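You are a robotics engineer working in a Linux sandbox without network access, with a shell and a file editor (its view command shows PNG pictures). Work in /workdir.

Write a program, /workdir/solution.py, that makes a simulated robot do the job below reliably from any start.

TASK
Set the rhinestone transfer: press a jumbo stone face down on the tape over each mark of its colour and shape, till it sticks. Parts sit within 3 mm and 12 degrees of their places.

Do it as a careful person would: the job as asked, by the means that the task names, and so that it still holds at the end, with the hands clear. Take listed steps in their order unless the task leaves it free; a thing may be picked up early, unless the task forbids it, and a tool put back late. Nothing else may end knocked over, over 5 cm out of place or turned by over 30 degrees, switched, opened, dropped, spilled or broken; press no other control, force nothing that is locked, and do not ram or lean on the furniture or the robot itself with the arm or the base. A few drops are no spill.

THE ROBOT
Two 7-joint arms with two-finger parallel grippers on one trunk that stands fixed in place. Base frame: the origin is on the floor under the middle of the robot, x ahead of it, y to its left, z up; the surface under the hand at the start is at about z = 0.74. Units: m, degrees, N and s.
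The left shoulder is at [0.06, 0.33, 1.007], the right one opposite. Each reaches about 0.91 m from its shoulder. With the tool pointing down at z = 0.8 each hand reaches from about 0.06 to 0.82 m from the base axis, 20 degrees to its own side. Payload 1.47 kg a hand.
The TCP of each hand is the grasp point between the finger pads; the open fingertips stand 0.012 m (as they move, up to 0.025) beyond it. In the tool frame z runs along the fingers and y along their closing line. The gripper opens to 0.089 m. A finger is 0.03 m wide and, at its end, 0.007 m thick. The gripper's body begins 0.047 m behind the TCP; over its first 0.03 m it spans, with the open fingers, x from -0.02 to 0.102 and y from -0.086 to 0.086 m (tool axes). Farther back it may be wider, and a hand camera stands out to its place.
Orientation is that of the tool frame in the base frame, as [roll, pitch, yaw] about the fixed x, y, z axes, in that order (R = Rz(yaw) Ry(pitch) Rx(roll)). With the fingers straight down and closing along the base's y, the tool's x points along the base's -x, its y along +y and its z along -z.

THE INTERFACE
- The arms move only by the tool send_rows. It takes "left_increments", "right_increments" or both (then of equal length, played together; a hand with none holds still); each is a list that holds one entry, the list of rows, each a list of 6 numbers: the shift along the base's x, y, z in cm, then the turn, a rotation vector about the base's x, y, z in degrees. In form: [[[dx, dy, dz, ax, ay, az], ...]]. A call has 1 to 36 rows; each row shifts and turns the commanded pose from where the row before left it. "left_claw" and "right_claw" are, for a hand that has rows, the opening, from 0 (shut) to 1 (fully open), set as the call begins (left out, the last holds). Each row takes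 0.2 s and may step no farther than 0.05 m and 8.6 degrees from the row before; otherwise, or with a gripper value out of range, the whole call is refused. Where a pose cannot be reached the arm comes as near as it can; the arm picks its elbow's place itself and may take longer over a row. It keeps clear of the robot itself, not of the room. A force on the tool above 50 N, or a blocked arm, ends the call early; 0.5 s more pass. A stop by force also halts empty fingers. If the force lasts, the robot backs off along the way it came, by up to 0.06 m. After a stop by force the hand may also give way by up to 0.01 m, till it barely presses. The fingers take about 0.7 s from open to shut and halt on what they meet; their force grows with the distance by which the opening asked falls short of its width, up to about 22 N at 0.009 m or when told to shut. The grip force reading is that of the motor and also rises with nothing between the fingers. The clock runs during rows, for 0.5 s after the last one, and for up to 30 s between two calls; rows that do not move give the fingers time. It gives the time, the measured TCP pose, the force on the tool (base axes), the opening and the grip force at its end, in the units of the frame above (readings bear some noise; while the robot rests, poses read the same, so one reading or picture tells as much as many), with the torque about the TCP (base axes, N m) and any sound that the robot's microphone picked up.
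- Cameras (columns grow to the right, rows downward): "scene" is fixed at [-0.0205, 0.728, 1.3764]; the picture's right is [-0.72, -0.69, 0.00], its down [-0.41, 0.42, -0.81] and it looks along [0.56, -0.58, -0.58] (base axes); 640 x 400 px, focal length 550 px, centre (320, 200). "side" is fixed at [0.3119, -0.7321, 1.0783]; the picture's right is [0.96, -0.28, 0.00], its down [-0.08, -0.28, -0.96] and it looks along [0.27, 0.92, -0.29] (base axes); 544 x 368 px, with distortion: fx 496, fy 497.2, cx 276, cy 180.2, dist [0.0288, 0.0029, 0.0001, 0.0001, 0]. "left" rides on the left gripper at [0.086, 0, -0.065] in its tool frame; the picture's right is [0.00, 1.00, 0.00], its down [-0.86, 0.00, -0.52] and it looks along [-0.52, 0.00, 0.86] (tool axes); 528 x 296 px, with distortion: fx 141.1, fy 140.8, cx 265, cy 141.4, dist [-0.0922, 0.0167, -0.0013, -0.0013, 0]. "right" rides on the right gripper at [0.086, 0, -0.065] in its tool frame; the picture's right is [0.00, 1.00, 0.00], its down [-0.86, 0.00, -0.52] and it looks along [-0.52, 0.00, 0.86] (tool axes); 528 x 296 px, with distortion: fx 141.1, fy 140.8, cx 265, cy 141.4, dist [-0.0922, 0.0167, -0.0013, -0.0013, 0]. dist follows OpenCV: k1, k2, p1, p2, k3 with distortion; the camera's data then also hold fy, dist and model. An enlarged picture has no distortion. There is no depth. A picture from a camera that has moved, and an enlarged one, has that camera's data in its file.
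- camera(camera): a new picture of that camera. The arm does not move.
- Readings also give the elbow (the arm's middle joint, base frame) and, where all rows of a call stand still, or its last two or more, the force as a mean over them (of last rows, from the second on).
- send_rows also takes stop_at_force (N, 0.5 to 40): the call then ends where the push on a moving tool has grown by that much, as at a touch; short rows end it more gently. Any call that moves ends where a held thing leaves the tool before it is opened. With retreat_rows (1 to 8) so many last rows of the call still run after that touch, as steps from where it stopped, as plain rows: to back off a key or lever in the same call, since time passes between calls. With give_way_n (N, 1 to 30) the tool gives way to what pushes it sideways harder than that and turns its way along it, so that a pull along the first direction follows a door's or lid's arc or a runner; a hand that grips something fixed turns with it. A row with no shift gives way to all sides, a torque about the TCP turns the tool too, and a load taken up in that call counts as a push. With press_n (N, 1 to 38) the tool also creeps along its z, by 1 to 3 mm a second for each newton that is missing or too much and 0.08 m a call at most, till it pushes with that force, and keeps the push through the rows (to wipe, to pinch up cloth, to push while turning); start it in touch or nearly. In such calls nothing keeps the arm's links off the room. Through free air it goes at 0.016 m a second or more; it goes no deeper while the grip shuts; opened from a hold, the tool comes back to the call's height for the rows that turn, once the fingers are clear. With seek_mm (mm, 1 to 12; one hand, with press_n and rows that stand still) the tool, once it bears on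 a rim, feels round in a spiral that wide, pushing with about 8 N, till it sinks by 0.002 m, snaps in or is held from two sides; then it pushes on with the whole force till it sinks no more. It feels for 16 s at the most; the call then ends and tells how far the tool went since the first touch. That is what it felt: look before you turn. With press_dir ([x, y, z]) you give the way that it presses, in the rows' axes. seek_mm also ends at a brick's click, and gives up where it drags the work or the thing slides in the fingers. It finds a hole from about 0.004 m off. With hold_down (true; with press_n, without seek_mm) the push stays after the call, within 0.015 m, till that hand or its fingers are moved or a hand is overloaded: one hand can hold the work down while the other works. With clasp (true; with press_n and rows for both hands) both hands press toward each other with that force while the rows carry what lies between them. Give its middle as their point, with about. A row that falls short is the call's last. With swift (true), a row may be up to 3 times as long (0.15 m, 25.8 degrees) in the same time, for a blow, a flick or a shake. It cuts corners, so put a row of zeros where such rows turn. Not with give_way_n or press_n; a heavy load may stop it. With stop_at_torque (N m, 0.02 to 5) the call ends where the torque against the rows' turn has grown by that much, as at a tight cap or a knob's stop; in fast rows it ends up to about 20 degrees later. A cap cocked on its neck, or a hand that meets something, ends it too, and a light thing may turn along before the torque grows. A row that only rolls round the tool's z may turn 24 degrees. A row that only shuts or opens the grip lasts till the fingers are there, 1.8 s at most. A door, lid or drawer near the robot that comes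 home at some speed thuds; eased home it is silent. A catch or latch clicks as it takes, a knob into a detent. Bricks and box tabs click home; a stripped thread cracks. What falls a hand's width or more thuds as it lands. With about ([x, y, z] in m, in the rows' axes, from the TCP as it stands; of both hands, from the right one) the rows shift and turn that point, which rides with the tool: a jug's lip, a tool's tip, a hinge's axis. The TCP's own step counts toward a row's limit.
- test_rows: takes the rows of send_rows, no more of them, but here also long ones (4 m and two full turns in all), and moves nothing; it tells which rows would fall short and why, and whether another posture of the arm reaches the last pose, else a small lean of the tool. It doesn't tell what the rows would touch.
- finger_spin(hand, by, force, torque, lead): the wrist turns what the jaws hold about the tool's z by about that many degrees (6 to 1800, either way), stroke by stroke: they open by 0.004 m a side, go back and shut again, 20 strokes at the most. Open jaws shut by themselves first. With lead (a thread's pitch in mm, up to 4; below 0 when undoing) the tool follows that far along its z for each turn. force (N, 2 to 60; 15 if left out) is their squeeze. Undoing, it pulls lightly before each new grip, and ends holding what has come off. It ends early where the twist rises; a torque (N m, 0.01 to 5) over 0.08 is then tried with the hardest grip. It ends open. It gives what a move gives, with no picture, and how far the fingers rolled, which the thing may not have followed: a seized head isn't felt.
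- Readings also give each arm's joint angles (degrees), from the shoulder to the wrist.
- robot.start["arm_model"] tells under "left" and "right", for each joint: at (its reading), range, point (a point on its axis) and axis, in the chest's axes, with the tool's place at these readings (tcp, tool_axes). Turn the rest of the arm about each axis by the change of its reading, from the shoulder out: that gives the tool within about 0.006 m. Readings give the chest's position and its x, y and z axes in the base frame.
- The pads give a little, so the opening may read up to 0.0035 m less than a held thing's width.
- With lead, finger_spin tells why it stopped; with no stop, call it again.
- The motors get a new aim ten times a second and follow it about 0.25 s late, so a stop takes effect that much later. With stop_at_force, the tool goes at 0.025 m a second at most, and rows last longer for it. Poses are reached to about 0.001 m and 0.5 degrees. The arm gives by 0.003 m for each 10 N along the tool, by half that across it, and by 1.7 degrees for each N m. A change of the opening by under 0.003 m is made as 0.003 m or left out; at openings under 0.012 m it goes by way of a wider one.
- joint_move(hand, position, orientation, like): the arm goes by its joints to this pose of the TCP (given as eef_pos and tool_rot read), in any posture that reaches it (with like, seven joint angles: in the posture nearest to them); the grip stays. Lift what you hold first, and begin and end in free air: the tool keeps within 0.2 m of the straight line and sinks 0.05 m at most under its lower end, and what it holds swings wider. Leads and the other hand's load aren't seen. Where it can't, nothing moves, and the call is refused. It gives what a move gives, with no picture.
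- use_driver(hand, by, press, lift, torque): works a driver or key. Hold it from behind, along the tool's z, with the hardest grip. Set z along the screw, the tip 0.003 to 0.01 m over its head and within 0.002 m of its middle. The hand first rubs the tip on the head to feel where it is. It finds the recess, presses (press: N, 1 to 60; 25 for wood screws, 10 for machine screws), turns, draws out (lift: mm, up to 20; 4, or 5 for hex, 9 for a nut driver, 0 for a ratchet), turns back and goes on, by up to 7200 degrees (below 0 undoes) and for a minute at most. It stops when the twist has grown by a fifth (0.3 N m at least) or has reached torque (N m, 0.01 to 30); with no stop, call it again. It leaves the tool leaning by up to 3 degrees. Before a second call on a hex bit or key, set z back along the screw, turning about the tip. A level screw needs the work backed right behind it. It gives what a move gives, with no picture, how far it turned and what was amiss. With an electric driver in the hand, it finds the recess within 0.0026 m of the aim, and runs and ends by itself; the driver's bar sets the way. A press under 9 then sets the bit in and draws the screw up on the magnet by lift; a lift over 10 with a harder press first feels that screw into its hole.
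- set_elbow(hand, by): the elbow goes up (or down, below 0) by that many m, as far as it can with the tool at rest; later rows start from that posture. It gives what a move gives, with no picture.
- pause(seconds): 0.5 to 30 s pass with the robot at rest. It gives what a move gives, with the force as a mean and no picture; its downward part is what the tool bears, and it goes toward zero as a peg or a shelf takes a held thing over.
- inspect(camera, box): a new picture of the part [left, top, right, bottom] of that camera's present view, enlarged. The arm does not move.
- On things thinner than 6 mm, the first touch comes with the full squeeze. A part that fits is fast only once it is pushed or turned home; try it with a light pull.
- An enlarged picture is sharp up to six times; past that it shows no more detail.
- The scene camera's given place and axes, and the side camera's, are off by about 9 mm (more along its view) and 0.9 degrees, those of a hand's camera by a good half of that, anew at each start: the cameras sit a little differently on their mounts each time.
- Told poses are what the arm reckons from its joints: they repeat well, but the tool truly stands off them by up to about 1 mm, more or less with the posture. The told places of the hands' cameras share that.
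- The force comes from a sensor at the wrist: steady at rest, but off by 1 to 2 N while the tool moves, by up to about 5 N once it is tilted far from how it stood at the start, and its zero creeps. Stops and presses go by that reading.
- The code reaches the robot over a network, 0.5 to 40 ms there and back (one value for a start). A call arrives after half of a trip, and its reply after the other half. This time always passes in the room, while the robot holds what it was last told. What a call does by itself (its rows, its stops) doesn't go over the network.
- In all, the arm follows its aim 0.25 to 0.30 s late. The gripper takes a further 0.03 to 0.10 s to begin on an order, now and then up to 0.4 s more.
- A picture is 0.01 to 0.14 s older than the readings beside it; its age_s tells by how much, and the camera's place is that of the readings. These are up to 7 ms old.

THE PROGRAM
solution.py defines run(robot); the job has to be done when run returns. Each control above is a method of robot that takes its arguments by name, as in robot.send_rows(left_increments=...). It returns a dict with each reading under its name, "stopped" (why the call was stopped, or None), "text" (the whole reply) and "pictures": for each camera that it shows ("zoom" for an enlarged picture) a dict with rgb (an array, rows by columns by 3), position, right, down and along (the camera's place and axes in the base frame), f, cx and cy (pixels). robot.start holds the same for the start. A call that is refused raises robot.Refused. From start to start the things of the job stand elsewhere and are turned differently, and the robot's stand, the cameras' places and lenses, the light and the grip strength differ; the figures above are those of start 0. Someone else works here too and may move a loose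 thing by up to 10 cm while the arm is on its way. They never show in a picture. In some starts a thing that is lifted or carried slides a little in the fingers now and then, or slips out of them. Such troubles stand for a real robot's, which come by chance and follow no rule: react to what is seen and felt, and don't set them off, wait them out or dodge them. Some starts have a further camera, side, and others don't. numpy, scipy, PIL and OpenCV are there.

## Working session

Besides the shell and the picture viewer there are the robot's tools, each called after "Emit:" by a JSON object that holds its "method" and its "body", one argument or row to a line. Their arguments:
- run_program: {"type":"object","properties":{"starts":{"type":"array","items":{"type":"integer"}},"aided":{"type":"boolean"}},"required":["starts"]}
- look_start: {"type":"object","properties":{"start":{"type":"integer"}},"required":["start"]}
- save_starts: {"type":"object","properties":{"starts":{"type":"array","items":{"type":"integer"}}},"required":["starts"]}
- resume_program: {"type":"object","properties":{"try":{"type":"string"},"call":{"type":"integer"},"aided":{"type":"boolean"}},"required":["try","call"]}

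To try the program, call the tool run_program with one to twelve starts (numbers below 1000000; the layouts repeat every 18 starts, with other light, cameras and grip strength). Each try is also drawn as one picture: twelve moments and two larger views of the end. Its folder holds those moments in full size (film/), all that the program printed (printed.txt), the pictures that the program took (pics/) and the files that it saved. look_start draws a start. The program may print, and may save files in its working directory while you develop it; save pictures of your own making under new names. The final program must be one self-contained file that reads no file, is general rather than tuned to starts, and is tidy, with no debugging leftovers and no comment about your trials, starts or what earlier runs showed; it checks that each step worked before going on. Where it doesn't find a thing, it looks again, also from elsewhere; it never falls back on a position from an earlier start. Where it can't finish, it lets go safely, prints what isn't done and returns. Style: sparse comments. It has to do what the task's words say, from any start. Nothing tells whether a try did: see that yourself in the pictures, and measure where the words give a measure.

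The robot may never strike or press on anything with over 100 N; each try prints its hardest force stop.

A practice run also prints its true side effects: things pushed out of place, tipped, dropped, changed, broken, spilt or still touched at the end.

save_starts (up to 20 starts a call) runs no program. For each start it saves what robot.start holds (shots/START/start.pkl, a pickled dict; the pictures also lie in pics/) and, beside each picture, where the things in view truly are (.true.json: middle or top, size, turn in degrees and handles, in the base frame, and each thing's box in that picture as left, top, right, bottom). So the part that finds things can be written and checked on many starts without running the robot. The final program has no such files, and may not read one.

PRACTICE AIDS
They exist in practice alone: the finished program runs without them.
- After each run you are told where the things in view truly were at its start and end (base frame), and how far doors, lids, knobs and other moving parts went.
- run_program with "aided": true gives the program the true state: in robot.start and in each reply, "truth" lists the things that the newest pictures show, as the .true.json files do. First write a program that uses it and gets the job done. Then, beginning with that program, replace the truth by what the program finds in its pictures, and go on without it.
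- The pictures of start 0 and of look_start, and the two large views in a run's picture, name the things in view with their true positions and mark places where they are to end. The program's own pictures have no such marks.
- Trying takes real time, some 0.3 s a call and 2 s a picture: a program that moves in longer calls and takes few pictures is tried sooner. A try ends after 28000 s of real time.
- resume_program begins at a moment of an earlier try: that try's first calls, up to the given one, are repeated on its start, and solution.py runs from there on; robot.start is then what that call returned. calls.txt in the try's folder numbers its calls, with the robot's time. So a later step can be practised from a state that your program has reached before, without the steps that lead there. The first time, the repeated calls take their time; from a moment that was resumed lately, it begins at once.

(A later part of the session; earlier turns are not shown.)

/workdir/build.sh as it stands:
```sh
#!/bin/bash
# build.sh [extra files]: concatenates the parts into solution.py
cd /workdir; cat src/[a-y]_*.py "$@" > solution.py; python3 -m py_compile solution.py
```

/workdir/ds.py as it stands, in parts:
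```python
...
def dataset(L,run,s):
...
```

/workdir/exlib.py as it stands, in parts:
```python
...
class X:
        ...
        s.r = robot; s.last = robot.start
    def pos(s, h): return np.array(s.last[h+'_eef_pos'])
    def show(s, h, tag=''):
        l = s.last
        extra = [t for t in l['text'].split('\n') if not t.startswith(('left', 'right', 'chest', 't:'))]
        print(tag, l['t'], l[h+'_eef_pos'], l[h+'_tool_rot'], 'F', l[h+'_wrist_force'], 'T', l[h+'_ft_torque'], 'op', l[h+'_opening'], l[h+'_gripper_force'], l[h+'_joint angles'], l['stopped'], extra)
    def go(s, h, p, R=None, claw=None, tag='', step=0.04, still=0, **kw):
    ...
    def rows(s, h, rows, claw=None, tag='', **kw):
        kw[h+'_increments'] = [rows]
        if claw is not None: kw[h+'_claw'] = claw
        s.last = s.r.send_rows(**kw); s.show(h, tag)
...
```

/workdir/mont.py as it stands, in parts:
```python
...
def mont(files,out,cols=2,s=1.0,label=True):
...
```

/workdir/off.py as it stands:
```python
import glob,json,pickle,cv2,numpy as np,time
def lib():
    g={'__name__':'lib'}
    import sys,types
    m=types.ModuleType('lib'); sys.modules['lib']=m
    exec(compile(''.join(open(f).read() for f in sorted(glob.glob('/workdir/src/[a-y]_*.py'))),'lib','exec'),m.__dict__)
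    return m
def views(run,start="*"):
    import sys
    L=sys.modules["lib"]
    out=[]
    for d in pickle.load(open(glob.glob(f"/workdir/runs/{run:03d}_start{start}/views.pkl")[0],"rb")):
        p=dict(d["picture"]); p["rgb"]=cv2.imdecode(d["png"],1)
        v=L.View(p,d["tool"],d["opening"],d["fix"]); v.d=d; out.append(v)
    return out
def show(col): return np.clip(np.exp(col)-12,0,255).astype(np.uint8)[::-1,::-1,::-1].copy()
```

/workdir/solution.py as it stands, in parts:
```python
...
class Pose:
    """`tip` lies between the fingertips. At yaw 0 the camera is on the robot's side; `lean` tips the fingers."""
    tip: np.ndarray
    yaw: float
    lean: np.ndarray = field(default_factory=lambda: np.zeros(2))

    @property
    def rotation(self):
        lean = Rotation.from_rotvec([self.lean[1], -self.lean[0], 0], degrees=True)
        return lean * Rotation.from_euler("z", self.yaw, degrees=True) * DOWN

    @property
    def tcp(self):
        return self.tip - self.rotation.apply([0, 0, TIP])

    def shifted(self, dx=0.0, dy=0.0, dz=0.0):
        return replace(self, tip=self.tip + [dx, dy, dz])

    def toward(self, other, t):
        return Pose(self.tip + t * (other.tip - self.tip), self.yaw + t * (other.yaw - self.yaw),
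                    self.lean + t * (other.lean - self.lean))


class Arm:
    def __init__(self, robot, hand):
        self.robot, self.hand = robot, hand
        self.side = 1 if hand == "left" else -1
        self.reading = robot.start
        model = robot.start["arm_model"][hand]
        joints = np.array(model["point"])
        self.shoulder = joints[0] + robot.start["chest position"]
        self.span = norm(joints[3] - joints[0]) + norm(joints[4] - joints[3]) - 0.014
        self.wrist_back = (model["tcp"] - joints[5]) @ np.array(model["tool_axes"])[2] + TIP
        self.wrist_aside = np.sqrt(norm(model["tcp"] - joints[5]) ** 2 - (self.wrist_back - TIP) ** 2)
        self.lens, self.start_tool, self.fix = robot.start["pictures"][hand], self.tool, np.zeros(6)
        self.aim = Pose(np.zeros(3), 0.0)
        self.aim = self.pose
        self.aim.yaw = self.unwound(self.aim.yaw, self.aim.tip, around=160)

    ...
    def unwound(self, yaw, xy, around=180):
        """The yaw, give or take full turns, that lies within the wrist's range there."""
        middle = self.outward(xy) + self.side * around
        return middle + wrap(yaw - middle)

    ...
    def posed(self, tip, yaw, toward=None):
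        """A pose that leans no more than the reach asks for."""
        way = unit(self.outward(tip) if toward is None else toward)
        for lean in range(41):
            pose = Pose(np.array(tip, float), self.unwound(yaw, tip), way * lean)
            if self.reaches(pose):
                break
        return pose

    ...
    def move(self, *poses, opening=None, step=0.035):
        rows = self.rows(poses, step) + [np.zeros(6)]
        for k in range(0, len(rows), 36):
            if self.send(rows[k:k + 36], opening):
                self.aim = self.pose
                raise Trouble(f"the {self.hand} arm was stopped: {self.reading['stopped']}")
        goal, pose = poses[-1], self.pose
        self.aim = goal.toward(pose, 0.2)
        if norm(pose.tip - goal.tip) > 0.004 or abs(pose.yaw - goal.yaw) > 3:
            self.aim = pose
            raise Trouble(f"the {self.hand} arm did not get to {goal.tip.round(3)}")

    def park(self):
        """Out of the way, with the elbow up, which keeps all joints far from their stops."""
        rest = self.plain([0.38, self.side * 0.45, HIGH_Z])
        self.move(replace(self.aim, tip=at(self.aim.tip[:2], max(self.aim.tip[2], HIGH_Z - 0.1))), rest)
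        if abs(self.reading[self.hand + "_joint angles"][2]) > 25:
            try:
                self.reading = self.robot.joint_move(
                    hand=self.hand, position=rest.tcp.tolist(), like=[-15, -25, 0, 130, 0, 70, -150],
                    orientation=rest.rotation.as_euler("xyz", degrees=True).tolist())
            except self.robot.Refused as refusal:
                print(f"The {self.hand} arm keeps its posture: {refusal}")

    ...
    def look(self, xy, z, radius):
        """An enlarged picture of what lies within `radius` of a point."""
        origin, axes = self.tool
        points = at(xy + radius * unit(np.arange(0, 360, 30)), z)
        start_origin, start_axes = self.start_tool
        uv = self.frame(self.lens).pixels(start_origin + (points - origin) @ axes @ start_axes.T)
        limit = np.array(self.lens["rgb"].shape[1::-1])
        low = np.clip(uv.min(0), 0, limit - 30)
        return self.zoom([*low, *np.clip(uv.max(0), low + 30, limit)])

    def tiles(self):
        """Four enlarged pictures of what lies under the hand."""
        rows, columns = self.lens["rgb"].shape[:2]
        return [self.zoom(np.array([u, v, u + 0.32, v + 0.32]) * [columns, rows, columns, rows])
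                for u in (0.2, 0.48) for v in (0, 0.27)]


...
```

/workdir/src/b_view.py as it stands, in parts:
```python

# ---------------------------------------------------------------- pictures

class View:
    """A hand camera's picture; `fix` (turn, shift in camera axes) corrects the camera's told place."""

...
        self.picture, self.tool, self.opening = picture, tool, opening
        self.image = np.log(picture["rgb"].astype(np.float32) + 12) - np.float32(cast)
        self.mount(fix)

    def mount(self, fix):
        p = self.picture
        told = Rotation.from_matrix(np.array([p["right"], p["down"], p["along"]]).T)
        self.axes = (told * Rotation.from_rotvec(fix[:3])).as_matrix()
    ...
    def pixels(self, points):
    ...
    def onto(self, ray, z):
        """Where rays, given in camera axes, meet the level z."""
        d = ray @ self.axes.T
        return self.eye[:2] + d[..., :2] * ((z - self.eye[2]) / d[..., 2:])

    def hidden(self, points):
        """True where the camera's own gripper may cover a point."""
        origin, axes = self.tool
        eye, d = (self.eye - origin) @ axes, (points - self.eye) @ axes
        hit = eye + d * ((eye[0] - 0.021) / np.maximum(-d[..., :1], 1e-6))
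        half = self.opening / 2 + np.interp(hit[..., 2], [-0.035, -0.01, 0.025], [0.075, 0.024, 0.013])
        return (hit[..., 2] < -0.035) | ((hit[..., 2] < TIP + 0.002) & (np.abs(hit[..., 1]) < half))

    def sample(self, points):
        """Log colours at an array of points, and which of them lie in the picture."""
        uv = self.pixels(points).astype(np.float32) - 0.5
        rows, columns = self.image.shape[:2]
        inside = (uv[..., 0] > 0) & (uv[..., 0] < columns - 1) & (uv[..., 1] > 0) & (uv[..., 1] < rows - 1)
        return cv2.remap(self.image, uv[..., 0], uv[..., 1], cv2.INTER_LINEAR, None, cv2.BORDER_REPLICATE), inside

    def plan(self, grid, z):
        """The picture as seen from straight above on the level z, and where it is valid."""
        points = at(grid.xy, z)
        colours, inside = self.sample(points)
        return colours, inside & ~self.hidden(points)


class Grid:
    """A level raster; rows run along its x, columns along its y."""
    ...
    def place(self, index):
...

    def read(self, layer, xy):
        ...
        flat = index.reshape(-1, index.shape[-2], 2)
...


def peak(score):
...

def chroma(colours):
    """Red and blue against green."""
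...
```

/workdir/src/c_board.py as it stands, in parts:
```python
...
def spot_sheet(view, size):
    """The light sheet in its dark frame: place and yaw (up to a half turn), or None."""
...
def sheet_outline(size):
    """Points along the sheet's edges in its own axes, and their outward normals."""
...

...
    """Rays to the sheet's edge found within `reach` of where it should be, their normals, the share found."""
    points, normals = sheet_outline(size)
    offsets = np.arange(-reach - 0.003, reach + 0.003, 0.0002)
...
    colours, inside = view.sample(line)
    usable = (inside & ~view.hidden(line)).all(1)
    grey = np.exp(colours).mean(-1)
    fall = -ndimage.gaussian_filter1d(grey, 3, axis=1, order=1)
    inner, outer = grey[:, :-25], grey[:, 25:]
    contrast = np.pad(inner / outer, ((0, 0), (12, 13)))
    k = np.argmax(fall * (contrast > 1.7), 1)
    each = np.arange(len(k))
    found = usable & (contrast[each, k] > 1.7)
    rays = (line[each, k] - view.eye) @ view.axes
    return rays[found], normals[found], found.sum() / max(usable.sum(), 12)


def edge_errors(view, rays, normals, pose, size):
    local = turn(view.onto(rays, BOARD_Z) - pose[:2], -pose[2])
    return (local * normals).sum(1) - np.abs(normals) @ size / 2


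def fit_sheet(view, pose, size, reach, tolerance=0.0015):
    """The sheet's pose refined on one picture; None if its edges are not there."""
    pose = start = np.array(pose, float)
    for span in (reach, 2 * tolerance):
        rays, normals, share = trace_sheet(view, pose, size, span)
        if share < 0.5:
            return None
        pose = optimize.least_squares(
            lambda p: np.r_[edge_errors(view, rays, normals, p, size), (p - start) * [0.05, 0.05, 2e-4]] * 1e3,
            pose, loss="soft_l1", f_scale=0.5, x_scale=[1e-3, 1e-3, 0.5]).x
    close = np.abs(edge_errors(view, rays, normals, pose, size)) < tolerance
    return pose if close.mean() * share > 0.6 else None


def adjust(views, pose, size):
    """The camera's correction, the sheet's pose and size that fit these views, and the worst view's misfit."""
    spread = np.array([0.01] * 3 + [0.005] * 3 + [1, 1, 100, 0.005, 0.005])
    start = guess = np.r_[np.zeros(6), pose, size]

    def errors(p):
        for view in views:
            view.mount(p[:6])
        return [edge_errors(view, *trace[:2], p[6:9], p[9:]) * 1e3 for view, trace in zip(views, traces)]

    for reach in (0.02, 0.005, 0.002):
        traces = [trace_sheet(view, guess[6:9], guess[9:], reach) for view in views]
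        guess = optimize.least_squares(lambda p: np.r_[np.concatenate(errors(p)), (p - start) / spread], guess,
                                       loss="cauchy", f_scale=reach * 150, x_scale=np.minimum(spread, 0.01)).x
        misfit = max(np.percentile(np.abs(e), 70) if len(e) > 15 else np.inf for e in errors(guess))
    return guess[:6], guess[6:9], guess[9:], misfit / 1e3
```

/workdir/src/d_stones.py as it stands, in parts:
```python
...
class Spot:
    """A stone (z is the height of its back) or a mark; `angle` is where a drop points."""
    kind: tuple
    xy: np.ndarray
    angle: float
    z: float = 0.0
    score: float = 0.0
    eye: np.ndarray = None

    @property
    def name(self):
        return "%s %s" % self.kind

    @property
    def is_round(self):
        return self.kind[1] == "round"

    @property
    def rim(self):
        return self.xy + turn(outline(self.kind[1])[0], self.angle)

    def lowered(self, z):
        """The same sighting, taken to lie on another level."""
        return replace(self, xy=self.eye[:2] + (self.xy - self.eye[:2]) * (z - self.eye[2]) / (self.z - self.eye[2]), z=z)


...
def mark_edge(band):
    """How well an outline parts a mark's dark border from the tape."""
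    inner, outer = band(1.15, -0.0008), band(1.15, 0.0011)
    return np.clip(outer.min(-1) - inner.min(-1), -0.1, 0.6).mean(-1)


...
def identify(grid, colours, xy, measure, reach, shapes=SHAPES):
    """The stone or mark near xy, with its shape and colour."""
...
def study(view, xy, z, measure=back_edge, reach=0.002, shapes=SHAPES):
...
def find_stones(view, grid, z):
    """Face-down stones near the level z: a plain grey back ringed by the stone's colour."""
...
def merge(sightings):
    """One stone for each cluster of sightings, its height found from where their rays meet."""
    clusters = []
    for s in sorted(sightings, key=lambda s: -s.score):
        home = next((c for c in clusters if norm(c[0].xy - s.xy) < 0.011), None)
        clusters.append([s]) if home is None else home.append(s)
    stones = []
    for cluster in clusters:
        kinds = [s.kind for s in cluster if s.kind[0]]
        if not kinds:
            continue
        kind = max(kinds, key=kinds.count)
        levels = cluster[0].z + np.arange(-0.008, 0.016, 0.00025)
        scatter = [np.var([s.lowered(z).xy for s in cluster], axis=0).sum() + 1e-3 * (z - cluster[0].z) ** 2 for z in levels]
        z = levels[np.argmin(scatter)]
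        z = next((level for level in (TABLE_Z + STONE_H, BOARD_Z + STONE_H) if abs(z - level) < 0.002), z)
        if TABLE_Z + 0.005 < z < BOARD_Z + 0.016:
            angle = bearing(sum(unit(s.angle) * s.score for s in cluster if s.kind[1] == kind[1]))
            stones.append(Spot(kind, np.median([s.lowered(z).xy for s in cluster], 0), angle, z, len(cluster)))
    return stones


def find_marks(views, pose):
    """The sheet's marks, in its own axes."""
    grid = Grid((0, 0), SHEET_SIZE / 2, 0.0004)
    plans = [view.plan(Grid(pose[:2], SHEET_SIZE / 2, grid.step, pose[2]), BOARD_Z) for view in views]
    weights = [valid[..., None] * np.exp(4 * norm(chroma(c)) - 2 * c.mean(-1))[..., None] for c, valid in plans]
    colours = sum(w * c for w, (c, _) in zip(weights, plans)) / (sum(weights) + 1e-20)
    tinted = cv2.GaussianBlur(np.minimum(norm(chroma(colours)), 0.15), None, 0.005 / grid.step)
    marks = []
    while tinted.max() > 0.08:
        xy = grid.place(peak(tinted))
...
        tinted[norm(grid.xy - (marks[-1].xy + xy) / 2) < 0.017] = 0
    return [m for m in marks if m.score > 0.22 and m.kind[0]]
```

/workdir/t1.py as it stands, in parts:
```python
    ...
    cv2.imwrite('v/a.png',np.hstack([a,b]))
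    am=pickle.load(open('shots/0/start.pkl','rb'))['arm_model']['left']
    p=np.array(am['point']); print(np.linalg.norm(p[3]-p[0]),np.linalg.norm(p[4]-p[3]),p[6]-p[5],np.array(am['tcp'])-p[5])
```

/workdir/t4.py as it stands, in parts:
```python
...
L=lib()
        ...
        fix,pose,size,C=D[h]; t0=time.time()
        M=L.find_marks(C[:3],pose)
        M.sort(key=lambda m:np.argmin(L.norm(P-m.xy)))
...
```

```bash
cd /workdir; python3 - <<'E'
s=open('src/d_stones.py').read()
s=s.replace('''    return np.clip(outer.min(-1) - inner.min(-1), -0.1, 0.6).mean(-1)''','''    step = outer.min(-1) - inner.min(-1)
    return (step / (abs(step) + 0.2)).mean(-1)''')
a=s.index('def find_marks')
s=s[:a]+'''def find_marks(sights):
    """The sheet's marks in its own axes, from pairs of a view and the sheet's pose."""
    grid = Grid((0, 0), SHEET_SIZE / 2, 0.0004)
    plans = [view.plan(Grid(pose[:2], SHEET_SIZE / 2, grid.step, pose[2]), BOARD_Z) for view, pose in sights]
    weights = [valid[..., None] * np.exp(4 * norm(chroma(c)) - 2 * c.mean(-1))[..., None] for c, valid in plans]
    colours = sum(w * c for w, (c, _) in zip(weights, plans)) / (sum(weights) + 1e-20)
    tinted = cv2.GaussianBlur(np.minimum(norm(chroma(colours)), 0.15), None, 0.005 / grid.step)
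    marks = []
    while tinted.max() > 0.08:
        xy = grid.place(peak(tinted))
        marks.append(identify(grid, colours, xy, mark_edge, 0.005))
        tinted[norm(grid.xy - (marks[-1].xy + xy) / 2) < 0.017] = 0
    return [m for m in marks if m.score > 0.42 and m.kind[0]]
'''
s=s.replace('''    def lowered(self, z):
        """The same sighting, taken to lie on another level."""
        return replace(self, xy=self.eye[:2] + (self.xy - self.eye[:2]) * (z - self.eye[2]) / (self.z - self.eye[2]), z=z)
''','''    @property
    def waist(self):
        return self.xy if self.is_round else self.xy - unit(self.angle) * DROP_HALF[0] / 3

    def on_level(self, z):
        """The same sighting, taken to lie on another level."""
        stretch = (z - self.eye[2]) / (self.z - self.eye[2])
        return replace(self, xy=self.eye[:2] + (self.xy - self.eye[:2]) * stretch, z=z)

    def into(self, frame):
        """In the axes of a frame given as x, y, yaw."""
        return replace(self, xy=turn(self.xy - frame[:2], -frame[2]), angle=self.angle - frame[2])

    def out_of(self, frame):
        return replace(self, xy=frame[:2] + turn(self.xy, frame[2]), angle=self.angle + frame[2])
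''').replace('.lowered(','.on_level(')
s=s.replace('    eye: np.ndarray = None\n','    eye: np.ndarray = None\n    failures: int = 0\n')
s=s.replace('(TABLE_Z + STONE_H, BOARD_Z + STONE_H)','(LOOSE_Z, SET_Z)').replace('TABLE_Z + 0.005 < z < BOARD_Z + 0.016','LOOSE_Z - 0.005 < z < SET_Z + 0.007')
open('src/d_stones.py','w').write(s)

s=open('src/c_board.py').read()
a=s.index('def trace_sheet'); b=s.index('def edge_errors')
s=s[:a]+'''def trace_sheet(view, pose, size, reach):
    """Rays to the sheet's edge where it shows within `reach`, their normals, and the normals of all places tried."""
    points, normals = sheet_outline(size)
    offsets = np.arange(-reach - 0.003, reach + 0.003, 0.0002)
    line = at(pose[:2] + turn(points[:, None] + normals[:, None] * offsets[:, None], pose[2]), BOARD_Z)
    colours, inside = view.sample(line)
    usable = (inside & ~view.hidden(line)).all(1)
    grey = np.exp(colours).mean(-1)
    fall = -ndimage.gaussian_filter1d(grey, 3, axis=1, order=1)
    contrast = np.pad(grey[:, :-25] / grey[:, 25:], ((0, 0), (12, 13)))
    each, k = np.arange(len(line)), np.argmax(fall * (contrast > 1.6), 1)
    found = usable & (contrast[each, k] > 1.6)
    rays = (line[each, k] - view.eye) @ view.axes
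    return rays[found], normals[found], normals[usable]


'''+s[b:]
a=s.index('def fit_sheet'); b=s.index('def adjust')
s=s[:a]+'''def fit_sheet(view, pose, size, reach, tolerance=0.0015):
    """The sheet's pose refined on one picture; None if its edges are not there."""
    pose = start = np.array(pose, float)
    for span in (reach, 2 * tolerance):
        rays, normals, tried = trace_sheet(view, pose, size, span)
        pose = optimize.least_squares(
            lambda p: np.r_[edge_errors(view, rays, normals, p, size), (p - start) * [0.05, 0.05, 2e-4]] * 1e3,
            pose, loss="soft_l1", f_scale=0.5, x_scale=[1e-3, 1e-3, 0.5]).x
    close = np.abs(edge_errors(view, rays, normals, pose, size)) < tolerance
    support = np.abs(normals[close]).sum(0)
    return pose if (support >= np.maximum(0.5 * np.abs(tried).sum(0), 7)).all() else None


'''+s[b:]
s+='''

def colour_cast(views, pose, size):
    points, normals = sheet_outline(size)
    margin = at(pose[:2] + turn(points - 0.003 * normals, pose[2]), BOARD_Z)[None]
    white = np.median(np.concatenate([colours[inside] for colours, inside in (v.sample(margin) for v in views)]), 0)
    return white - white[1]


def past_board(xy, pose):
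    """How far outside the board a point lies; below 0 on it."""
    return (np.abs(turn(xy - pose[:2], -pose[2])) - SHEET_SIZE / 2 - FRAME).max(-1)
'''
open('src/c_board.py','w').write(s)

s=open('src/b_view.py').read()
s=s.replace('''    """A hand camera's picture; `fix` (turn, shift in camera axes) corrects the camera's told place."""

    def __init__(self, picture, tool, opening, fix, cast=0):''','''    """A hand camera's picture; `fix` (turn, shift in camera axes) corrects the camera's told place."""

    def __init__(self, picture, tool, opening, fix, cast):''')
s=s.replace('''    def hidden(self''','''    def middle(self, z):
        p = self.picture
        rows, columns = self.image.shape[:2]
        return self.onto(np.array([columns / 2 - p["cx"], rows / 2 - p["cy"], p["f"]]), z)

    def hidden(self''')
open('src/b_view.py','w').write(s)
E
cat > src/a_head.py <<'E'
"""Sets the rhinestone transfer: a stone of the right colour and shape on every mark of the sheet."""
from dataclasses import dataclass, field, replace

import cv2
import numpy as np
from scipy import ndimage, optimize
from scipy.spatial.transform import Rotation

# The parts (m). Hues are bearings of (red, blue) against green, in the order of the instruction card.
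TABLE_Z, BOARD_Z = 0.74, 0.752
SHEET_SIZE, FRAME = np.array([0.226, 0.186]), 0.007
STONE_R, STONE_H, DROP_HALF = 0.010, 0.009, np.array([0.014, 0.009])
LOOSE_Z, SET_Z = TABLE_Z + STONE_H, BOARD_Z + STONE_H
HUES = {"blue": 110, "orange": -40, "green": -145, "purple": 55}
SHAPES = ("round", "drop")

# The gripper and how it is used (m, degrees, N).
TIP, FINGER_HALF, FINGER_THICK, FULL_OPENING = 0.025, 0.015, 0.0075, 0.0887
TAKE_OPENING, RELEASE, BITE = 0.03, 0.0045, 0.0055
CARRY_Z, LOOK_Z, HIGH_Z = 0.785, 0.83, 1.0
SLIGHT_LEAN, MOST_LEAN = 5, 24
TOUCH, PRESS = 1.6, 8
DOWN = Rotation.from_euler("y", 180, degrees=True)


class Trouble(Exception):
    """A step did not work out."""


def unit(degrees):
    a = np.radians(degrees)
    return np.stack([np.cos(a), np.sin(a)], -1)


def turn(points, degrees):
    c, s = unit(degrees)
    return np.asarray(points) @ np.array([[c, s], [-s, c]])


def bearing(v):
    return np.degrees(np.arctan2(v[1], v[0]))


def wrap(degrees):
    return (degrees + 180) % 360 - 180


def at(xy, z):
    xy = np.asarray(xy, float)
    return np.concatenate([xy, np.broadcast_to(z, xy.shape[:-1])[..., None]], -1)


def norm(v):
    return np.linalg.norm(v, axis=-1)
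E
cat > src/e_room.py <<'E'


# ---------------------------------------------------------------- room for the hand

YAWS = np.arange(0, 360, 4.0)
AHEADS = np.linspace(-0.008, 0.008, 9)
# Corners of the fingers, knuckles and camera: ahead, aside and height from the fingertips.
HAND = np.array([(ahead, side * aside, height) for side in (1, -1) for ahead, aside, height in (
    (0.015, 0.025, 0), (-0.015, 0.025, 0), (0.02, 0.06, 0.05), (-0.02, 0.06, 0.05), (-0.105, 0.03, 0.07))])


def finger_room(points, waist, yaws, aheads, opening):
    """Gap from the fingers to the points, for each yaw and each place of a stone's waist along the pads."""
    near = points[norm(points - waist) < 0.05] - waist
    inner, outer = DROP_HALF[1], opening / 2 + FINGER_THICK
    along = np.abs((unit(yaws) @ near.T)[:, None] + aheads[:, None]) - FINGER_HALF
    across = np.abs(np.abs(unit(yaws + 90) @ near.T) - (inner + outer) / 2)[:, None] - (outer - inner) / 2
    gap = np.hypot(np.maximum(along, 0), np.maximum(across, 0)) + np.minimum(np.maximum(along, across), 0)
    return gap.min(-1, initial=0.02)


def rims(spots):
    return np.concatenate([np.zeros((0, 2))] + [s.rim for s in spots])


def askew(spot, yaws):
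    """Degrees by which the pads miss a drop's long axis."""
    return np.abs(wrap(2 * (yaws - spot.angle))) / 2 * (not spot.is_round)


def setting_order(marks):
    """Colour by colour, the longest row first, and so that the fingers keep the most room."""
    def row(a, b):
        return [m for m in marks if m.kind == a.kind and abs((m.xy - a.xy) @ unit(bearing(b.xy - a.xy) + 90)) < 0.002]

    def room(mark):
        others = rims(m for m in left if m is not mark)
        return finger_room(others, mark.waist, YAWS[askew(mark, YAWS) < 20], AHEADS, 2 * STONE_R + RELEASE).max()

    def later(mark):
        stem = max((row(a, b) for a in marks for b in marks if a.kind == b.kind == mark.kind), key=len)
        return list(HUES).index(mark.kind[0]), mark not in stem

    stage = {mark: later(mark) for mark in marks}
    left, order = list(marks), []
    while left:
        order.insert(0, max(left, key=lambda m: (stage[m], room(m))))
        left.remove(order[0])
    return order


class Table:
    """Where the table is bare, and where wide things stand that may be tall."""

    def __init__(self, views, board):
        self.grid = Grid((0.55, 0), (0.45, 0.7), 0.003)
        self.wood = np.median(np.concatenate([chroma(c[valid]) for c, valid in
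                                              (view.plan(self.grid, TABLE_Z) for view in views)]), 0)
        bare, seen = self.votes(views, self.grid, TABLE_Z)
        covered = ndimage.median_filter(bare <= seen / 2, 3) & (past_board(self.grid.xy, board) > 0.01)
        tall = ndimage.minimum_filter(covered, round(0.115 / self.grid.step) | 1)
        tall = ndimage.maximum_filter(tall, round(0.115 / self.grid.step) | 1)
        self.free = ndimage.distance_transform_edt(~covered) * self.grid.step
        inward = ndimage.distance_transform_edt(tall) - ndimage.distance_transform_edt(~tall)
        self.inward = np.float32(inward * self.grid.step)

    def votes(self, views, grid, z):
        plans = [view.plan(grid, z) for view in views]
        return (sum(valid & (norm(chroma(c) - self.wood) < 0.5 * norm(self.wood)) for c, valid in plans),
                sum(valid.astype(int) for _, valid in plans))

    def clutter(self, views, stone):
        """Points of whatever lies round a stone on the table."""
        grid = Grid(stone.xy, 0.05, 0.001)
        bare, seen = self.votes(views, grid, stone.z)
        points = grid.xy[ndimage.binary_opening((bare == 0) & (seen > 0), iterations=2)]
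        return points[norm(points[:, None] - (stone.xy + 0.5 * (stone.rim - stone.xy))).min(1, initial=1) > 0.0095]

    def is_tall(self, xy):
        return self.grid.read(self.inward, xy[None])[0] > 0

    def overhang(self, tips, yaws):
        """How far the hand reaches over tall things; these slope back, so its higher parts may do so more."""
        xy = tips[:, None, :2] + HAND[:, :1] * unit(yaws)[:, None] + HAND[:, 1:2] * unit(yaws + 90)[:, None]
        return (self.grid.read(self.inward, xy) - 0.35 * (tips[:, 2:] + HAND[:, 2] - BOARD_Z)).max(1)
E
cat > src/m_arm.py <<'E'


# ---------------------------------------------------------------- the arms

@dataclass
class Pose:
    """`tip` lies between the fingertips. At yaw 0 the camera is on the robot's side; `lean` tips the fingers."""
    tip: np.ndarray
    yaw: float
    lean: np.ndarray = field(default_factory=lambda: np.zeros(2))

    @property
    def rotation(self):
        lean = Rotation.from_rotvec([self.lean[1], -self.lean[0], 0], degrees=True)
        return lean * Rotation.from_euler("z", self.yaw, degrees=True) * DOWN

    @property
    def tcp(self):
        return self.tip - self.rotation.apply([0, 0, TIP])

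    @property
    def frame(self):
        return np.array([*self.tip[:2], self.yaw])

    def at_height(self, z):
        return replace(self, tip=at(self.tip[:2], z))

    def at_least(self, z):
        return self.at_height(max(z, self.tip[2]))

    def toward(self, other, t):
        return Pose(self.tip + t * (other.tip - self.tip), self.yaw + t * (other.yaw - self.yaw),
                    self.lean + t * (other.lean - self.lean))


class Arm:
    def __init__(self, robot, hand):
        self.robot, self.hand, self.reading = robot, hand, robot.start
        self.side = 1 if hand == "left" else -1
        model = robot.start["arm_model"][hand]
        joints = np.array(model["point"])
        self.shoulder = joints[0] + robot.start["chest position"]
        self.span = norm(joints[3] - joints[0]) + norm(joints[4] - joints[3]) - 0.014
        self.wrist_back = (model["tcp"] - joints[5]) @ np.array(model["tool_axes"])[2] + TIP
        self.wrist_aside = np.sqrt(norm(model["tcp"] - joints[5]) ** 2 - (self.wrist_back - TIP) ** 2)
        self.lens, self.start_tool = robot.start["pictures"][hand], self.tool
        self.fix, self.cast, self.sheet_size = np.zeros(6), np.zeros(3), SHEET_SIZE
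        self.aim = Pose(np.zeros(3), 0.0)
        self.aim = self.pose
        self.aim.yaw = self.unwound(self.aim.yaw, self.aim.tip, around=150)

    @property
    def tool(self):
        axes = Rotation.from_euler("xyz", self.reading[self.hand + "_tool_rot"], degrees=True).as_matrix()
        return np.array(self.reading[self.hand + "_eef_pos"]), axes

    @property
    def pose(self):
        origin, axes = self.tool
        z = axes[:, 2]
        lean = unit(bearing(z)) * np.degrees(np.arctan2(norm(z[:2]), -z[2]))
        forward = -(Pose(origin, 0, -lean).rotation * DOWN.inv()).apply(axes[:, 0])
        return Pose(origin + TIP * z, self.aim.yaw + wrap(bearing(forward) - self.aim.yaw), lean)

    @property
    def opening(self):
        return self.reading[self.hand + "_opening"]

    @property
    def push(self):
        return self.reading[self.hand + "_wrist_force"][2]

    def outward(self, xy):
        return bearing(xy[:2] - self.shoulder[:2])

    def unwound(self, yaw, xy, around=180):
        """The yaw, give or take full turns, that lies within the wrist's range there."""
        middle = self.outward(xy) + self.side * around
        return middle + wrap(yaw - middle)

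    def swing(self, yaw, xy):
        """The wrist's turn from its stop, 0 to 360 degrees."""
        return self.side * (yaw - self.outward(xy)) % 360

    def reaches(self, pose):
        z = pose.rotation.apply([0, 0, 1])
        v = pose.tip - self.wrist_back * z - self.shoulder
        return np.hypot(v @ z, norm(np.cross(v, z)) - self.wrist_aside) <= self.span

    def posed(self, tip, yaw, toward=None):
        """A pose that leans no more than the reach asks for."""
        way = unit(self.outward(tip) if toward is None else toward)
        for lean in range(41):
            pose = Pose(np.array(tip, float), self.unwound(yaw, tip), way * lean)
            if self.reaches(pose):
                break
        return pose

    def plain(self, xy, z, swing=25):
        return self.posed(at(xy, z), self.outward(np.array(xy)) + self.side * swing)

    def lean_for(self, xy):
        return norm(self.plain(xy, CARRY_Z).lean)

    def send(self, rows, opening=None, **options):
        options[self.hand + "_increments"] = [np.asarray(rows, float).tolist()]
        if opening is not None:
            options[self.hand + "_claw"] = min(1.0, opening / FULL_OPENING)
        self.reading = self.robot.send_rows(**options)
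        return self.reading["stopped"]

    def rows(self, poses, step):
        rows, before = [], self.aim
        for pose in poses:
            swing = abs(pose.yaw - before.yaw) + norm(pose.lean - before.lean)
            count = int(max(norm(pose.tcp - before.tcp) / step, swing / 8)) + 1
            path = [before.toward(pose, k / count) for k in range(count + 1)]
            rows += [np.r_[(b.tcp - a.tcp) * 100, (b.rotation * a.rotation.inv()).as_rotvec(degrees=True)]
                     for a, b in zip(path, path[1:])]
            before = pose
        return rows

    def move(self, *poses, opening=None, step=0.035, wait=1):
        rows = self.rows(poses, step) + [np.zeros(6)] * wait
        for k in range(0, len(rows), 36):
            if self.send(rows[k:k + 36], opening):
                self.aim = self.pose
                raise Trouble(f"the {self.hand} arm was stopped: {self.reading['stopped']}")
        goal, pose = poses[-1], self.pose
        self.aim = goal.toward(pose, 0.2)
        if norm(pose.tip - goal.tip) > 0.004 or abs(pose.yaw - goal.yaw) > 3:
            self.aim = pose
            raise Trouble(f"the {self.hand} arm did not get to {goal.tip.round(3)}")

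    def lift(self, opening=None):
        self.move(self.aim.at_least(CARRY_Z), opening=opening, step=0.012)

    def park(self):
        """Out of the way, with the elbow up, which keeps the joints far from their stops."""
        rest = self.plain((0.38, self.side * 0.45), HIGH_Z)
        self.move(self.aim.at_least(HIGH_Z - 0.1), rest, opening=FULL_OPENING)
        if abs(self.reading[self.hand + "_joint angles"][2]) > 25:
            try:
                self.reading = self.robot.joint_move(
                    hand=self.hand, position=rest.tcp.tolist(), like=[-15, -25, 0, 130, 0, 70, -150],
                    orientation=rest.rotation.as_euler("xyz", degrees=True).tolist())
            except self.robot.Refused as refusal:
                print(f"The {self.hand} arm keeps its posture: {refusal}")

    def feel(self, z, step):
        """Sinks to z or till it touches something, and tells whether it did. A touch in free air does not repeat."""
        before = np.inf
        for _ in range(6):
            depth = self.aim.tip[2] - z
            count = int(np.clip(np.ceil(depth / step), 1, 36))
            stopped = self.send([[0, 0, -depth / count * 100, 0, 0, 0]] * count, stop_at_force=TOUCH)
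            self.aim = self.aim.at_height(self.pose.tip[2] if stopped else z)
            if not stopped or before - self.aim.tip[2] < 0.0006:
                break
            before = self.aim.tip[2]
        return bool(stopped)

    def set_fingers(self, opening):
        self.send([np.zeros(6)] * 3, opening)

    def view(self, picture):
        return View(picture, self.tool, self.opening, self.fix, self.cast)

    def whole(self):
        return self.view(self.robot.camera(camera=self.hand)["pictures"][self.hand])

    def zoom(self, box):
        return self.view(self.robot.inspect(camera=self.hand, box=[int(v) for v in box])["pictures"]["zoom"])

    def look(self, xy, z, radius):
        """An enlarged picture of what lies within `radius` of a point."""
        origin, axes = self.tool
        points = at(xy + radius * unit(np.arange(0, 360, 30)), z)
        start_origin, start_axes = self.start_tool
        uv = self.view(self.lens).pixels(start_origin + (points - origin) @ axes @ start_axes.T)
        limit = np.array(self.lens["rgb"].shape[1::-1])
        low = np.clip(uv.min(0), 0, limit - 30)
        return self.zoom([*low, *np.clip(uv.max(0), low + 30, limit)])

    def tiles(self):
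        """Four enlarged pictures of what lies under the hand."""
        size = np.tile(self.lens["rgb"].shape[1::-1], 2)
        return [self.zoom(np.array([u, v, u + 0.32, v + 0.32]) * size) for u in (0.2, 0.48) for v in (0, 0.27)]
E
cat > src/p_job.py <<'E'


# ---------------------------------------------------------------- the job

def squeeze(value, comfortable, scale):
    """A cost that sets in below a comfortable value."""
    return (np.maximum(comfortable - value, 0) / scale) ** 2


class Job:
    def __init__(self, robot):
        self.arms = [Arm(robot, hand) for hand in ("left", "right")]
        self.arm = None
        self.board = self.table = None
        self.marks, self.stones = [], []
        self.placed = {}  # mark: its stone, both in the board's axes
        self.held = None  # in the hand's axes, z from the fingertips
        self.surveys = 0
        self.unsure = True

    def use(self, arm):
        if self.arm not in (None, arm):
            self.arm.park()
        self.arm = arm

    def travel(self, goal, opening=None):
        """To a pose at carrying height or above, by a way that keeps the hand off the tall things."""
        arm, start = self.arm, self.arm.aim.at_least(CARRY_Z)

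        def overhang(path):
            poses = [p.toward(q, t) for p, q in zip(path, path[1:]) for t in np.linspace(0, 1, 20)]
            return self.table.overhang(np.array([p.tip for p in poses]), np.array([p.yaw for p in poses])).max()

        def cost(path):
            return 50 * max(overhang(path) - allowed, 0) + sum(norm(p.tip - q.tip) for p, q in zip(path, path[1:]))

        allowed = max(overhang([start, start]), overhang([goal, goal]), -0.01) + 0.002
        paths = [[start, goal]]
        if overhang(paths[0]) > allowed:
            swings = [arm.side * (p.yaw - arm.outward(p.tip)) for p in (start, goal)]
            for xy in Grid((0.52, arm.side * 0.1), (0.2, 0.3), 0.05).xy.reshape(-1, 2):
                paths.append([start, *(arm.plain(xy, max(start.tip[2], goal.tip[2]), s) for s in swings), goal])
        arm.move(*min(paths, key=cost), opening=opening)

    # ---- looking

    def find_board(self):
        arm = self.arm
        places = [(x, y * arm.side) for y in (0, 0.15, -0.12) for x in (0.52, 0.63, 0.42)]
        for xy in ([] if self.board is None else [self.board[:2] - [0.02, 0]]) + places:
            arm.move(arm.aim.at_least(HIGH_Z - 0.1), arm.plain(xy, HIGH_Z))
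            pose = spot_sheet(arm.look(np.array(xy) + [0.02, 0], BOARD_Z, 0.22), arm.sheet_size)
            if pose is not None:
                if self.board is not None:
                    pose[2] = self.board[2] + wrap(2 * (pose[2] - self.board[2])) / 2
                self.board = pose
                return
        raise Trouble("the pattern board was not found")

    def track_board(self):
        pose = fit_sheet(self.arm.whole(), self.board, self.arm.sheet_size, 0.006)
        if pose is not None:
            self.board = pose
        return pose is not None

    def calibrate(self):
        """Learns the hand camera's true place and colour cast from the sheet; gives the views of it."""
        arm = self.arm
        for _ in range(3):
            self.find_board()
            views = []
            for height, swing in ((0.17, 30), (0.17, 90), (0.17, 150), (0.05, 120), (0.05, 40)):
                forward = unit(arm.outward(self.board) + arm.side * swing)
                arm.move(arm.plain(self.board[:2] + 0.03 * forward * (height < 0.1), BOARD_Z + height, swing))
                views.append(arm.look(self.board[:2], BOARD_Z, 0.155))
            fix, pose, size, misfit = adjust(views, self.board, SHEET_SIZE)
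            if misfit < 0.0012:
                arm.fix, arm.sheet_size, self.board = fix, size, pose
                arm.cast = arm.cast + colour_cast(views, pose, size)
                return [(View(v.picture, v.tool, v.opening, fix, arm.cast), pose) for v in views]
        raise Trouble(f"the {arm.hand} camera could not be calibrated")

    def stones_in(self, views, grid=None):
        """The stones that these views show, but for those that are set."""
        sightings = []
        for view in views:
            for s in find_stones(view, grid or Grid(view.middle(LOOSE_Z), 0.28, 0.001), LOOSE_Z):
                raised = s.on_level(SET_Z)
                sightings.append(raised if past_board(raised.xy, self.board) < 0 else s)
        fixed = [s.out_of(self.board) for s in self.placed.values()]
        return [s for s in merge(sightings) if all(norm(s.xy - f.xy) > 0.01 for f in fixed)]

    def survey(self):
        """Maps the table and the loose stones; each survey looks from somewhat other places."""
        views, shift = [], 0.04 * unit(self.surveys * 135) * (self.surveys > 0)
        self.surveys += 1
        for arm in sorted(self.arms, key=lambda a: a is not self.arm):
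            self.use(arm)
            for x, y in ((0.40, 0.42), (0.66, 0.40), (0.63, 0.10), (0.42, 0.10)):
                arm.move(arm.aim.at_least(HIGH_Z - 0.1), arm.plain(shift + (x, arm.side * y), HIGH_Z, 30),
                         opening=FULL_OPENING)
                views += arm.tiles()
        self.find_board()
        self.table = Table(views, self.board)
        self.stones = [s for s in self.stones_in(views) if not self.table.is_tall(s.xy)]
        self.unsure = False

    def examine(self, stone):
        """Looks at a stone from two sides; gives the points that the fingers have to keep off."""
        arm, views = self.arm, []
        for aside in (-0.04, 0.04) if arm.aim.tip[1] < stone.xy[1] else (0.04, -0.04):
            self.travel(arm.plain(stone.xy + [-0.02, aside], LOOK_Z), TAKE_OPENING)
            views.append(arm.look(stone.xy, stone.z, 0.05))
        near = self.stones_in(views, Grid(stone.xy, 0.06, 0.0007))
        seen = min((s for s in near if s.kind == stone.kind), key=lambda s: norm(s.xy - stone.xy), default=None)
        if seen is None or norm(seen.xy - stone.xy) > 0.015:
            self.stones.remove(stone)
            raise Trouble(f"a {stone.name} stone is not where it was")
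        stone.xy, stone.z, stone.angle = seen.xy, seen.z, seen.angle
        if stone.z < LOOSE_Z + 0.002:
            return self.table.clutter(views, stone)
        # In a tray or on the board a stone stands proud of all but other stones.
        return rims([s for s in near if s is not seen] + [s.out_of(self.board) for s in self.placed.values()])

    # ---- planning

    def hand_costs(self, waist, z, yaws):
        swing = self.arm.swing(yaws, waist)
        overhang = self.table.overhang(np.tile(at(waist, z), (len(yaws), 1)), yaws)
        return (swing / 200 + squeeze(-overhang, 0.01, 0.008) + 100 * (abs(swing - 180) > 163))[:, None]

    def setting_costs(self, target, yaws, aheads):
        neighbours = rims(s.out_of(self.board) for s in self.placed.values())
        room = finger_room(neighbours, target.waist, yaws, aheads, 2 * STONE_R + RELEASE)
        return self.hand_costs(target.waist, BOARD_Z, yaws) + squeeze(room, 0.007, 0.002) + 30 * (room < 0)

    def plan_grip(self, stone, clutter, mark):
        """Yaw, the stone's place along the pads, and whether this grip will also do to set it on the mark."""
        arm = self.arm
        room = finger_room(clutter, stone.waist, YAWS, AHEADS, TAKE_OPENING)
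        costs = self.hand_costs(stone.waist, stone.z, YAWS) + squeeze(room, 0.005, 0.002) + (AHEADS / 0.007) ** 4
        skew = askew(stone, YAWS)[:, None]
        if arm.lean_for(stone.xy) > SLIGHT_LEAN:
            costs = costs + (wrap(YAWS - arm.outward(stone.xy))[:, None] / 12) ** 2 + 200 * AHEADS
        elif mark is not None:
            target = mark.out_of(self.board)
            setting = self.setting_costs(target, YAWS + (target.angle - stone.angle) * (not stone.is_round), AHEADS)
            both = costs + (setting.min(0) if stone.is_round else setting) + (skew / 14) ** 4
            if arm.lean_for(target.xy) <= SLIGHT_LEAN and both.min() < costs.min() + 14:
                yaw, ahead = peak(-both)
                return YAWS[yaw], AHEADS[ahead], True
        yaw, ahead = peak(-costs - skew / 20)
        return YAWS[yaw], AHEADS[ahead], False

    def choose(self, mark):
        """The next stone and the arm for it; a stray stone on the board goes first."""
        def cost(option):
            stone, arm = option
            leans = arm.lean_for(stone.xy), arm.lean_for(mark.out_of(self.board).xy)
            return (norm(stone.xy - arm.shoulder[:2]) + 0.15 * (arm is not self.arm) + 0.03 * sum(leans)
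                    + (max(leans) > SLIGHT_LEAN) + stone.failures + 0.5 * (stone.score < 2) - 3 * strays(stone))

        def strays(stone):
            return past_board(stone.xy, self.board) < 0 and stone.kind in [m.kind for m in self.marks]

        options = [(s, arm) for s in self.stones for arm in self.arms if (s.kind == mark.kind or strays(s))
                   and s.failures < 3 and arm.side * s.xy[1] > -0.2 and arm.lean_for(s.xy) <= MOST_LEAN]
        return min(options, key=cost, default=None)

    def free_place(self):
        """A bare place near the board that both arms reach."""
        xy = self.table.grid.xy
        room = np.minimum.reduce([self.table.free, past_board(xy, self.board)]
                                 + [norm(xy - s.xy) - STONE_R for s in self.stones])
        farthest = np.maximum(*(norm(xy - arm.shoulder[:2]) for arm in self.arms))
        cost = squeeze(room, 0.055, 0.01) + squeeze(-farthest, -0.62, 0.02) + squeeze(xy[..., 0], 0.33, 0.02)
        return xy[peak(-cost - norm(xy - self.arm.aim.tip[:2]))]

    # ---- handling

    def take(self, stone, yaw, ahead):
        arm = self.arm
        toward = yaw if arm.lean_for(stone.xy) > SLIGHT_LEAN else None

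        def over(z):
            return arm.posed(at(stone.waist - ahead * unit(yaw), CARRY_Z), yaw, toward).at_height(z)

        self.travel(over(max(CARRY_Z, stone.z + 0.03)), TAKE_OPENING)
        seen = study(arm.look(stone.xy, stone.z, 0.03), stone.xy, stone.z, reach=0.004, shapes=stone.kind[1:])
        if seen.score < 0.25:
            raise Trouble(f"a {stone.name} stone is not where it was")
        stone.xy, stone.angle = seen.xy, seen.angle
        heel = FINGER_HALF * np.sin(np.radians(norm(arm.aim.lean)))
        arm.move(over(stone.z + 0.004 + heel), step=0.012)
        if arm.feel(stone.z - min(BITE, STONE_H - 0.001 - heel), 0.001):
            if arm.aim.tip[2] > stone.z - 0.0025:
                raise Trouble(f"the fingers met something beside a {stone.name} stone")
            arm.move(arm.aim.at_height(arm.aim.tip[2] + 0.0006))
        arm.set_fingers(0)
        if not 0.014 < arm.opening < 0.029:
            arm.set_fingers(TAKE_OPENING)
            raise Trouble(f"the fingers did not get hold of a {stone.name} stone")
        self.stones.remove(stone)
        self.held = replace(stone.into(arm.pose.frame), z=stone.z - arm.pose.tip[2])
        self.tilt = turn(arm.aim.lean, -arm.aim.yaw)
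        arm.lift()

    def let_go(self):
        arm, width = self.arm, self.arm.opening
        for _ in range(3):
            if arm.opening < width + RELEASE / 2:
                arm.set_fingers(width + RELEASE)
        stone, self.held = self.held.out_of(arm.pose.frame), None
        return stone

    def put_aside(self):
        arm = self.arm
        for _ in range(3):
            xy = self.free_place()
            pose = arm.plain(xy, CARRY_Z)
            pose.lean = turn(self.tilt, pose.yaw)
            self.travel(pose)
            level = LOOSE_Z - self.held.z
            arm.move(pose.at_height(level + 0.014), step=0.012)
            arm.feel(level - 0.004, 0.0008)
            if arm.aim.tip[2] < level + 0.004:
                break
            self.table.free[norm(self.table.grid.xy - xy) < 0.06] = 0
            arm.lift()
        else:
            arm.feel(level - 0.004, 0.0015)
        self.stones.append(replace(self.let_go(), z=LOOSE_Z, score=2))
        arm.lift()

    def seat(self, target):
        """The pose that brings the held stone onto the target with the most room for the fingers."""
        arm, held = self.arm, self.held
        yaws = YAWS if held.is_round else np.array([target.angle - held.angle])
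        costs = self.setting_costs(target, yaws, held.waist[:1])[:, 0] + abs(wrap(yaws - arm.aim.yaw)) / 200
        if costs.min() > 40:
            raise Trouble(f"the fingers have no room at a {target.name} mark with this grip")
        yaw = yaws[np.argmin(costs)]
        return arm.posed(at(target.xy - turn(held.xy, yaw), CARRY_Z), yaw)

    def line_up(self, mark):
        """Hovers over the mark and measures it and the held stone; gives the mark as seen and the held stone's view."""
        arm, target, searched = self.arm, mark.out_of(self.board), False
        for _ in range(5):
            self.travel(self.seat(target))
            if not self.track_board() and not searched:
                self.find_board()
                target, searched = mark.out_of(self.board), True
                continue
            target, pose = mark.out_of(self.board), arm.pose
            view = arm.look(target.xy - 0.012 * unit(pose.yaw), BOARD_Z + 0.02, 0.04)
            seen = study(view, target.xy, BOARD_Z, mark_edge, 0.002, mark.kind[1:])
            if seen.score > 0.35:
                target = replace(target, xy=seen.xy)
            stone = study(view, self.held.out_of(pose.frame).xy, pose.tip[2] + self.held.z, reach=0.008,
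                          shapes=self.held.kind[1:])
            log("hover", mark=(seen.xy - mark.out_of(self.board).xy) * 1e3, score=[seen.score, stone.score],
                held=(stone.into(pose.frame).xy - self.held.xy) * 1e3, angle=wrap(stone.angle - pose.yaw - self.held.angle))
            if stone.score < 0.2:
                raise Trouble(f"the {mark.name} stone does not sit well in the fingers")
            self.held = replace(stone.into(pose.frame), kind=self.held.kind, z=self.held.z)
            goal = self.seat(target)
            if norm(goal.tip - pose.tip) < 0.008 and abs(goal.yaw - pose.yaw) < 13:
                return target, stone, pose
        raise Trouble(f"the hand could not be lined up with a {mark.name} mark")

    def lay(self, target, sighting, hover):
        """Lowers the held stone till it touches the tape. That tells how high it sits, which refines its sighting."""
        arm = self.arm
        for _ in range(3):
            level, goal = SET_Z - self.held.z, self.seat(target)
            arm.move(goal.at_height(min(level + 0.012, arm.aim.tip[2] + 0.003)), step=0.012)
            if not arm.feel(level - 0.004, 0.0006):
                raise Trouble(f"the {target.name} stone did not meet the tape")
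            rise = SET_Z - arm.pose.tip[2]
            if rise < 0.001:
                raise Trouble(f"something is in the way at a {target.name} mark")
            again = sighting.on_level(hover.tip[2] + rise).into(hover.frame)
            self.held = replace(self.held, xy=again.xy, z=rise)
            miss = self.held.out_of(arm.pose.frame).xy - target.xy
            log("lay", dz=(arm.pose.tip[2] - level) * 1e3, arm=(arm.pose.tip - goal.tip)[:2] * 1e3, miss=miss * 1e3, f=arm.push)
            if norm(miss) < 0.0013:
                break
        return self.let_go()

    def press(self, stone):
        """Presses a stone onto the tape with the shut fingertips."""
        arm = self.arm
        arm.move(arm.aim.at_least(SET_Z + 0.006), step=0.006)
        heel = np.clip(turn(arm.aim.lean, -arm.aim.yaw) / 2, -1, 1) * [FINGER_HALF - 0.004, FINGER_THICK - 0.003]
        pose = replace(arm.aim, tip=at(stone.xy + turn(heel, arm.aim.yaw), SET_Z + 0.005))
        arm.move(pose, opening=0, wait=2)
        idle = arm.push
        if not arm.feel(SET_Z - 0.003, 0.0008):
            raise Trouble(f"the {stone.name} stone is not under the fingers")
        arm.send([np.zeros(6)] * 6, press_n=PRESS + max(idle, 0))
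        pressed = arm.push - idle
        log("press", f=pressed, idle=idle, z=(arm.pose.tip[2] - SET_Z) * 1e3, xy=(arm.pose.tip - pose.tip)[:2] * 1e3)
        arm.aim = arm.aim.at_height(arm.pose.tip[2] - 0.0004 * pressed)
        arm.move(arm.aim.at_height(CARRY_Z), step=0.03)
        if pressed < PRESS / 2:
            raise Trouble(f"the {stone.name} stone was pressed too lightly")

    def judge(self, mark, stone, slack):
        """Keeps a stone (in the board's axes) as set if it sits on the mark, else as one to be taken up again."""
        turned = abs(wrap(stone.angle - mark.angle)) * (not mark.is_round)
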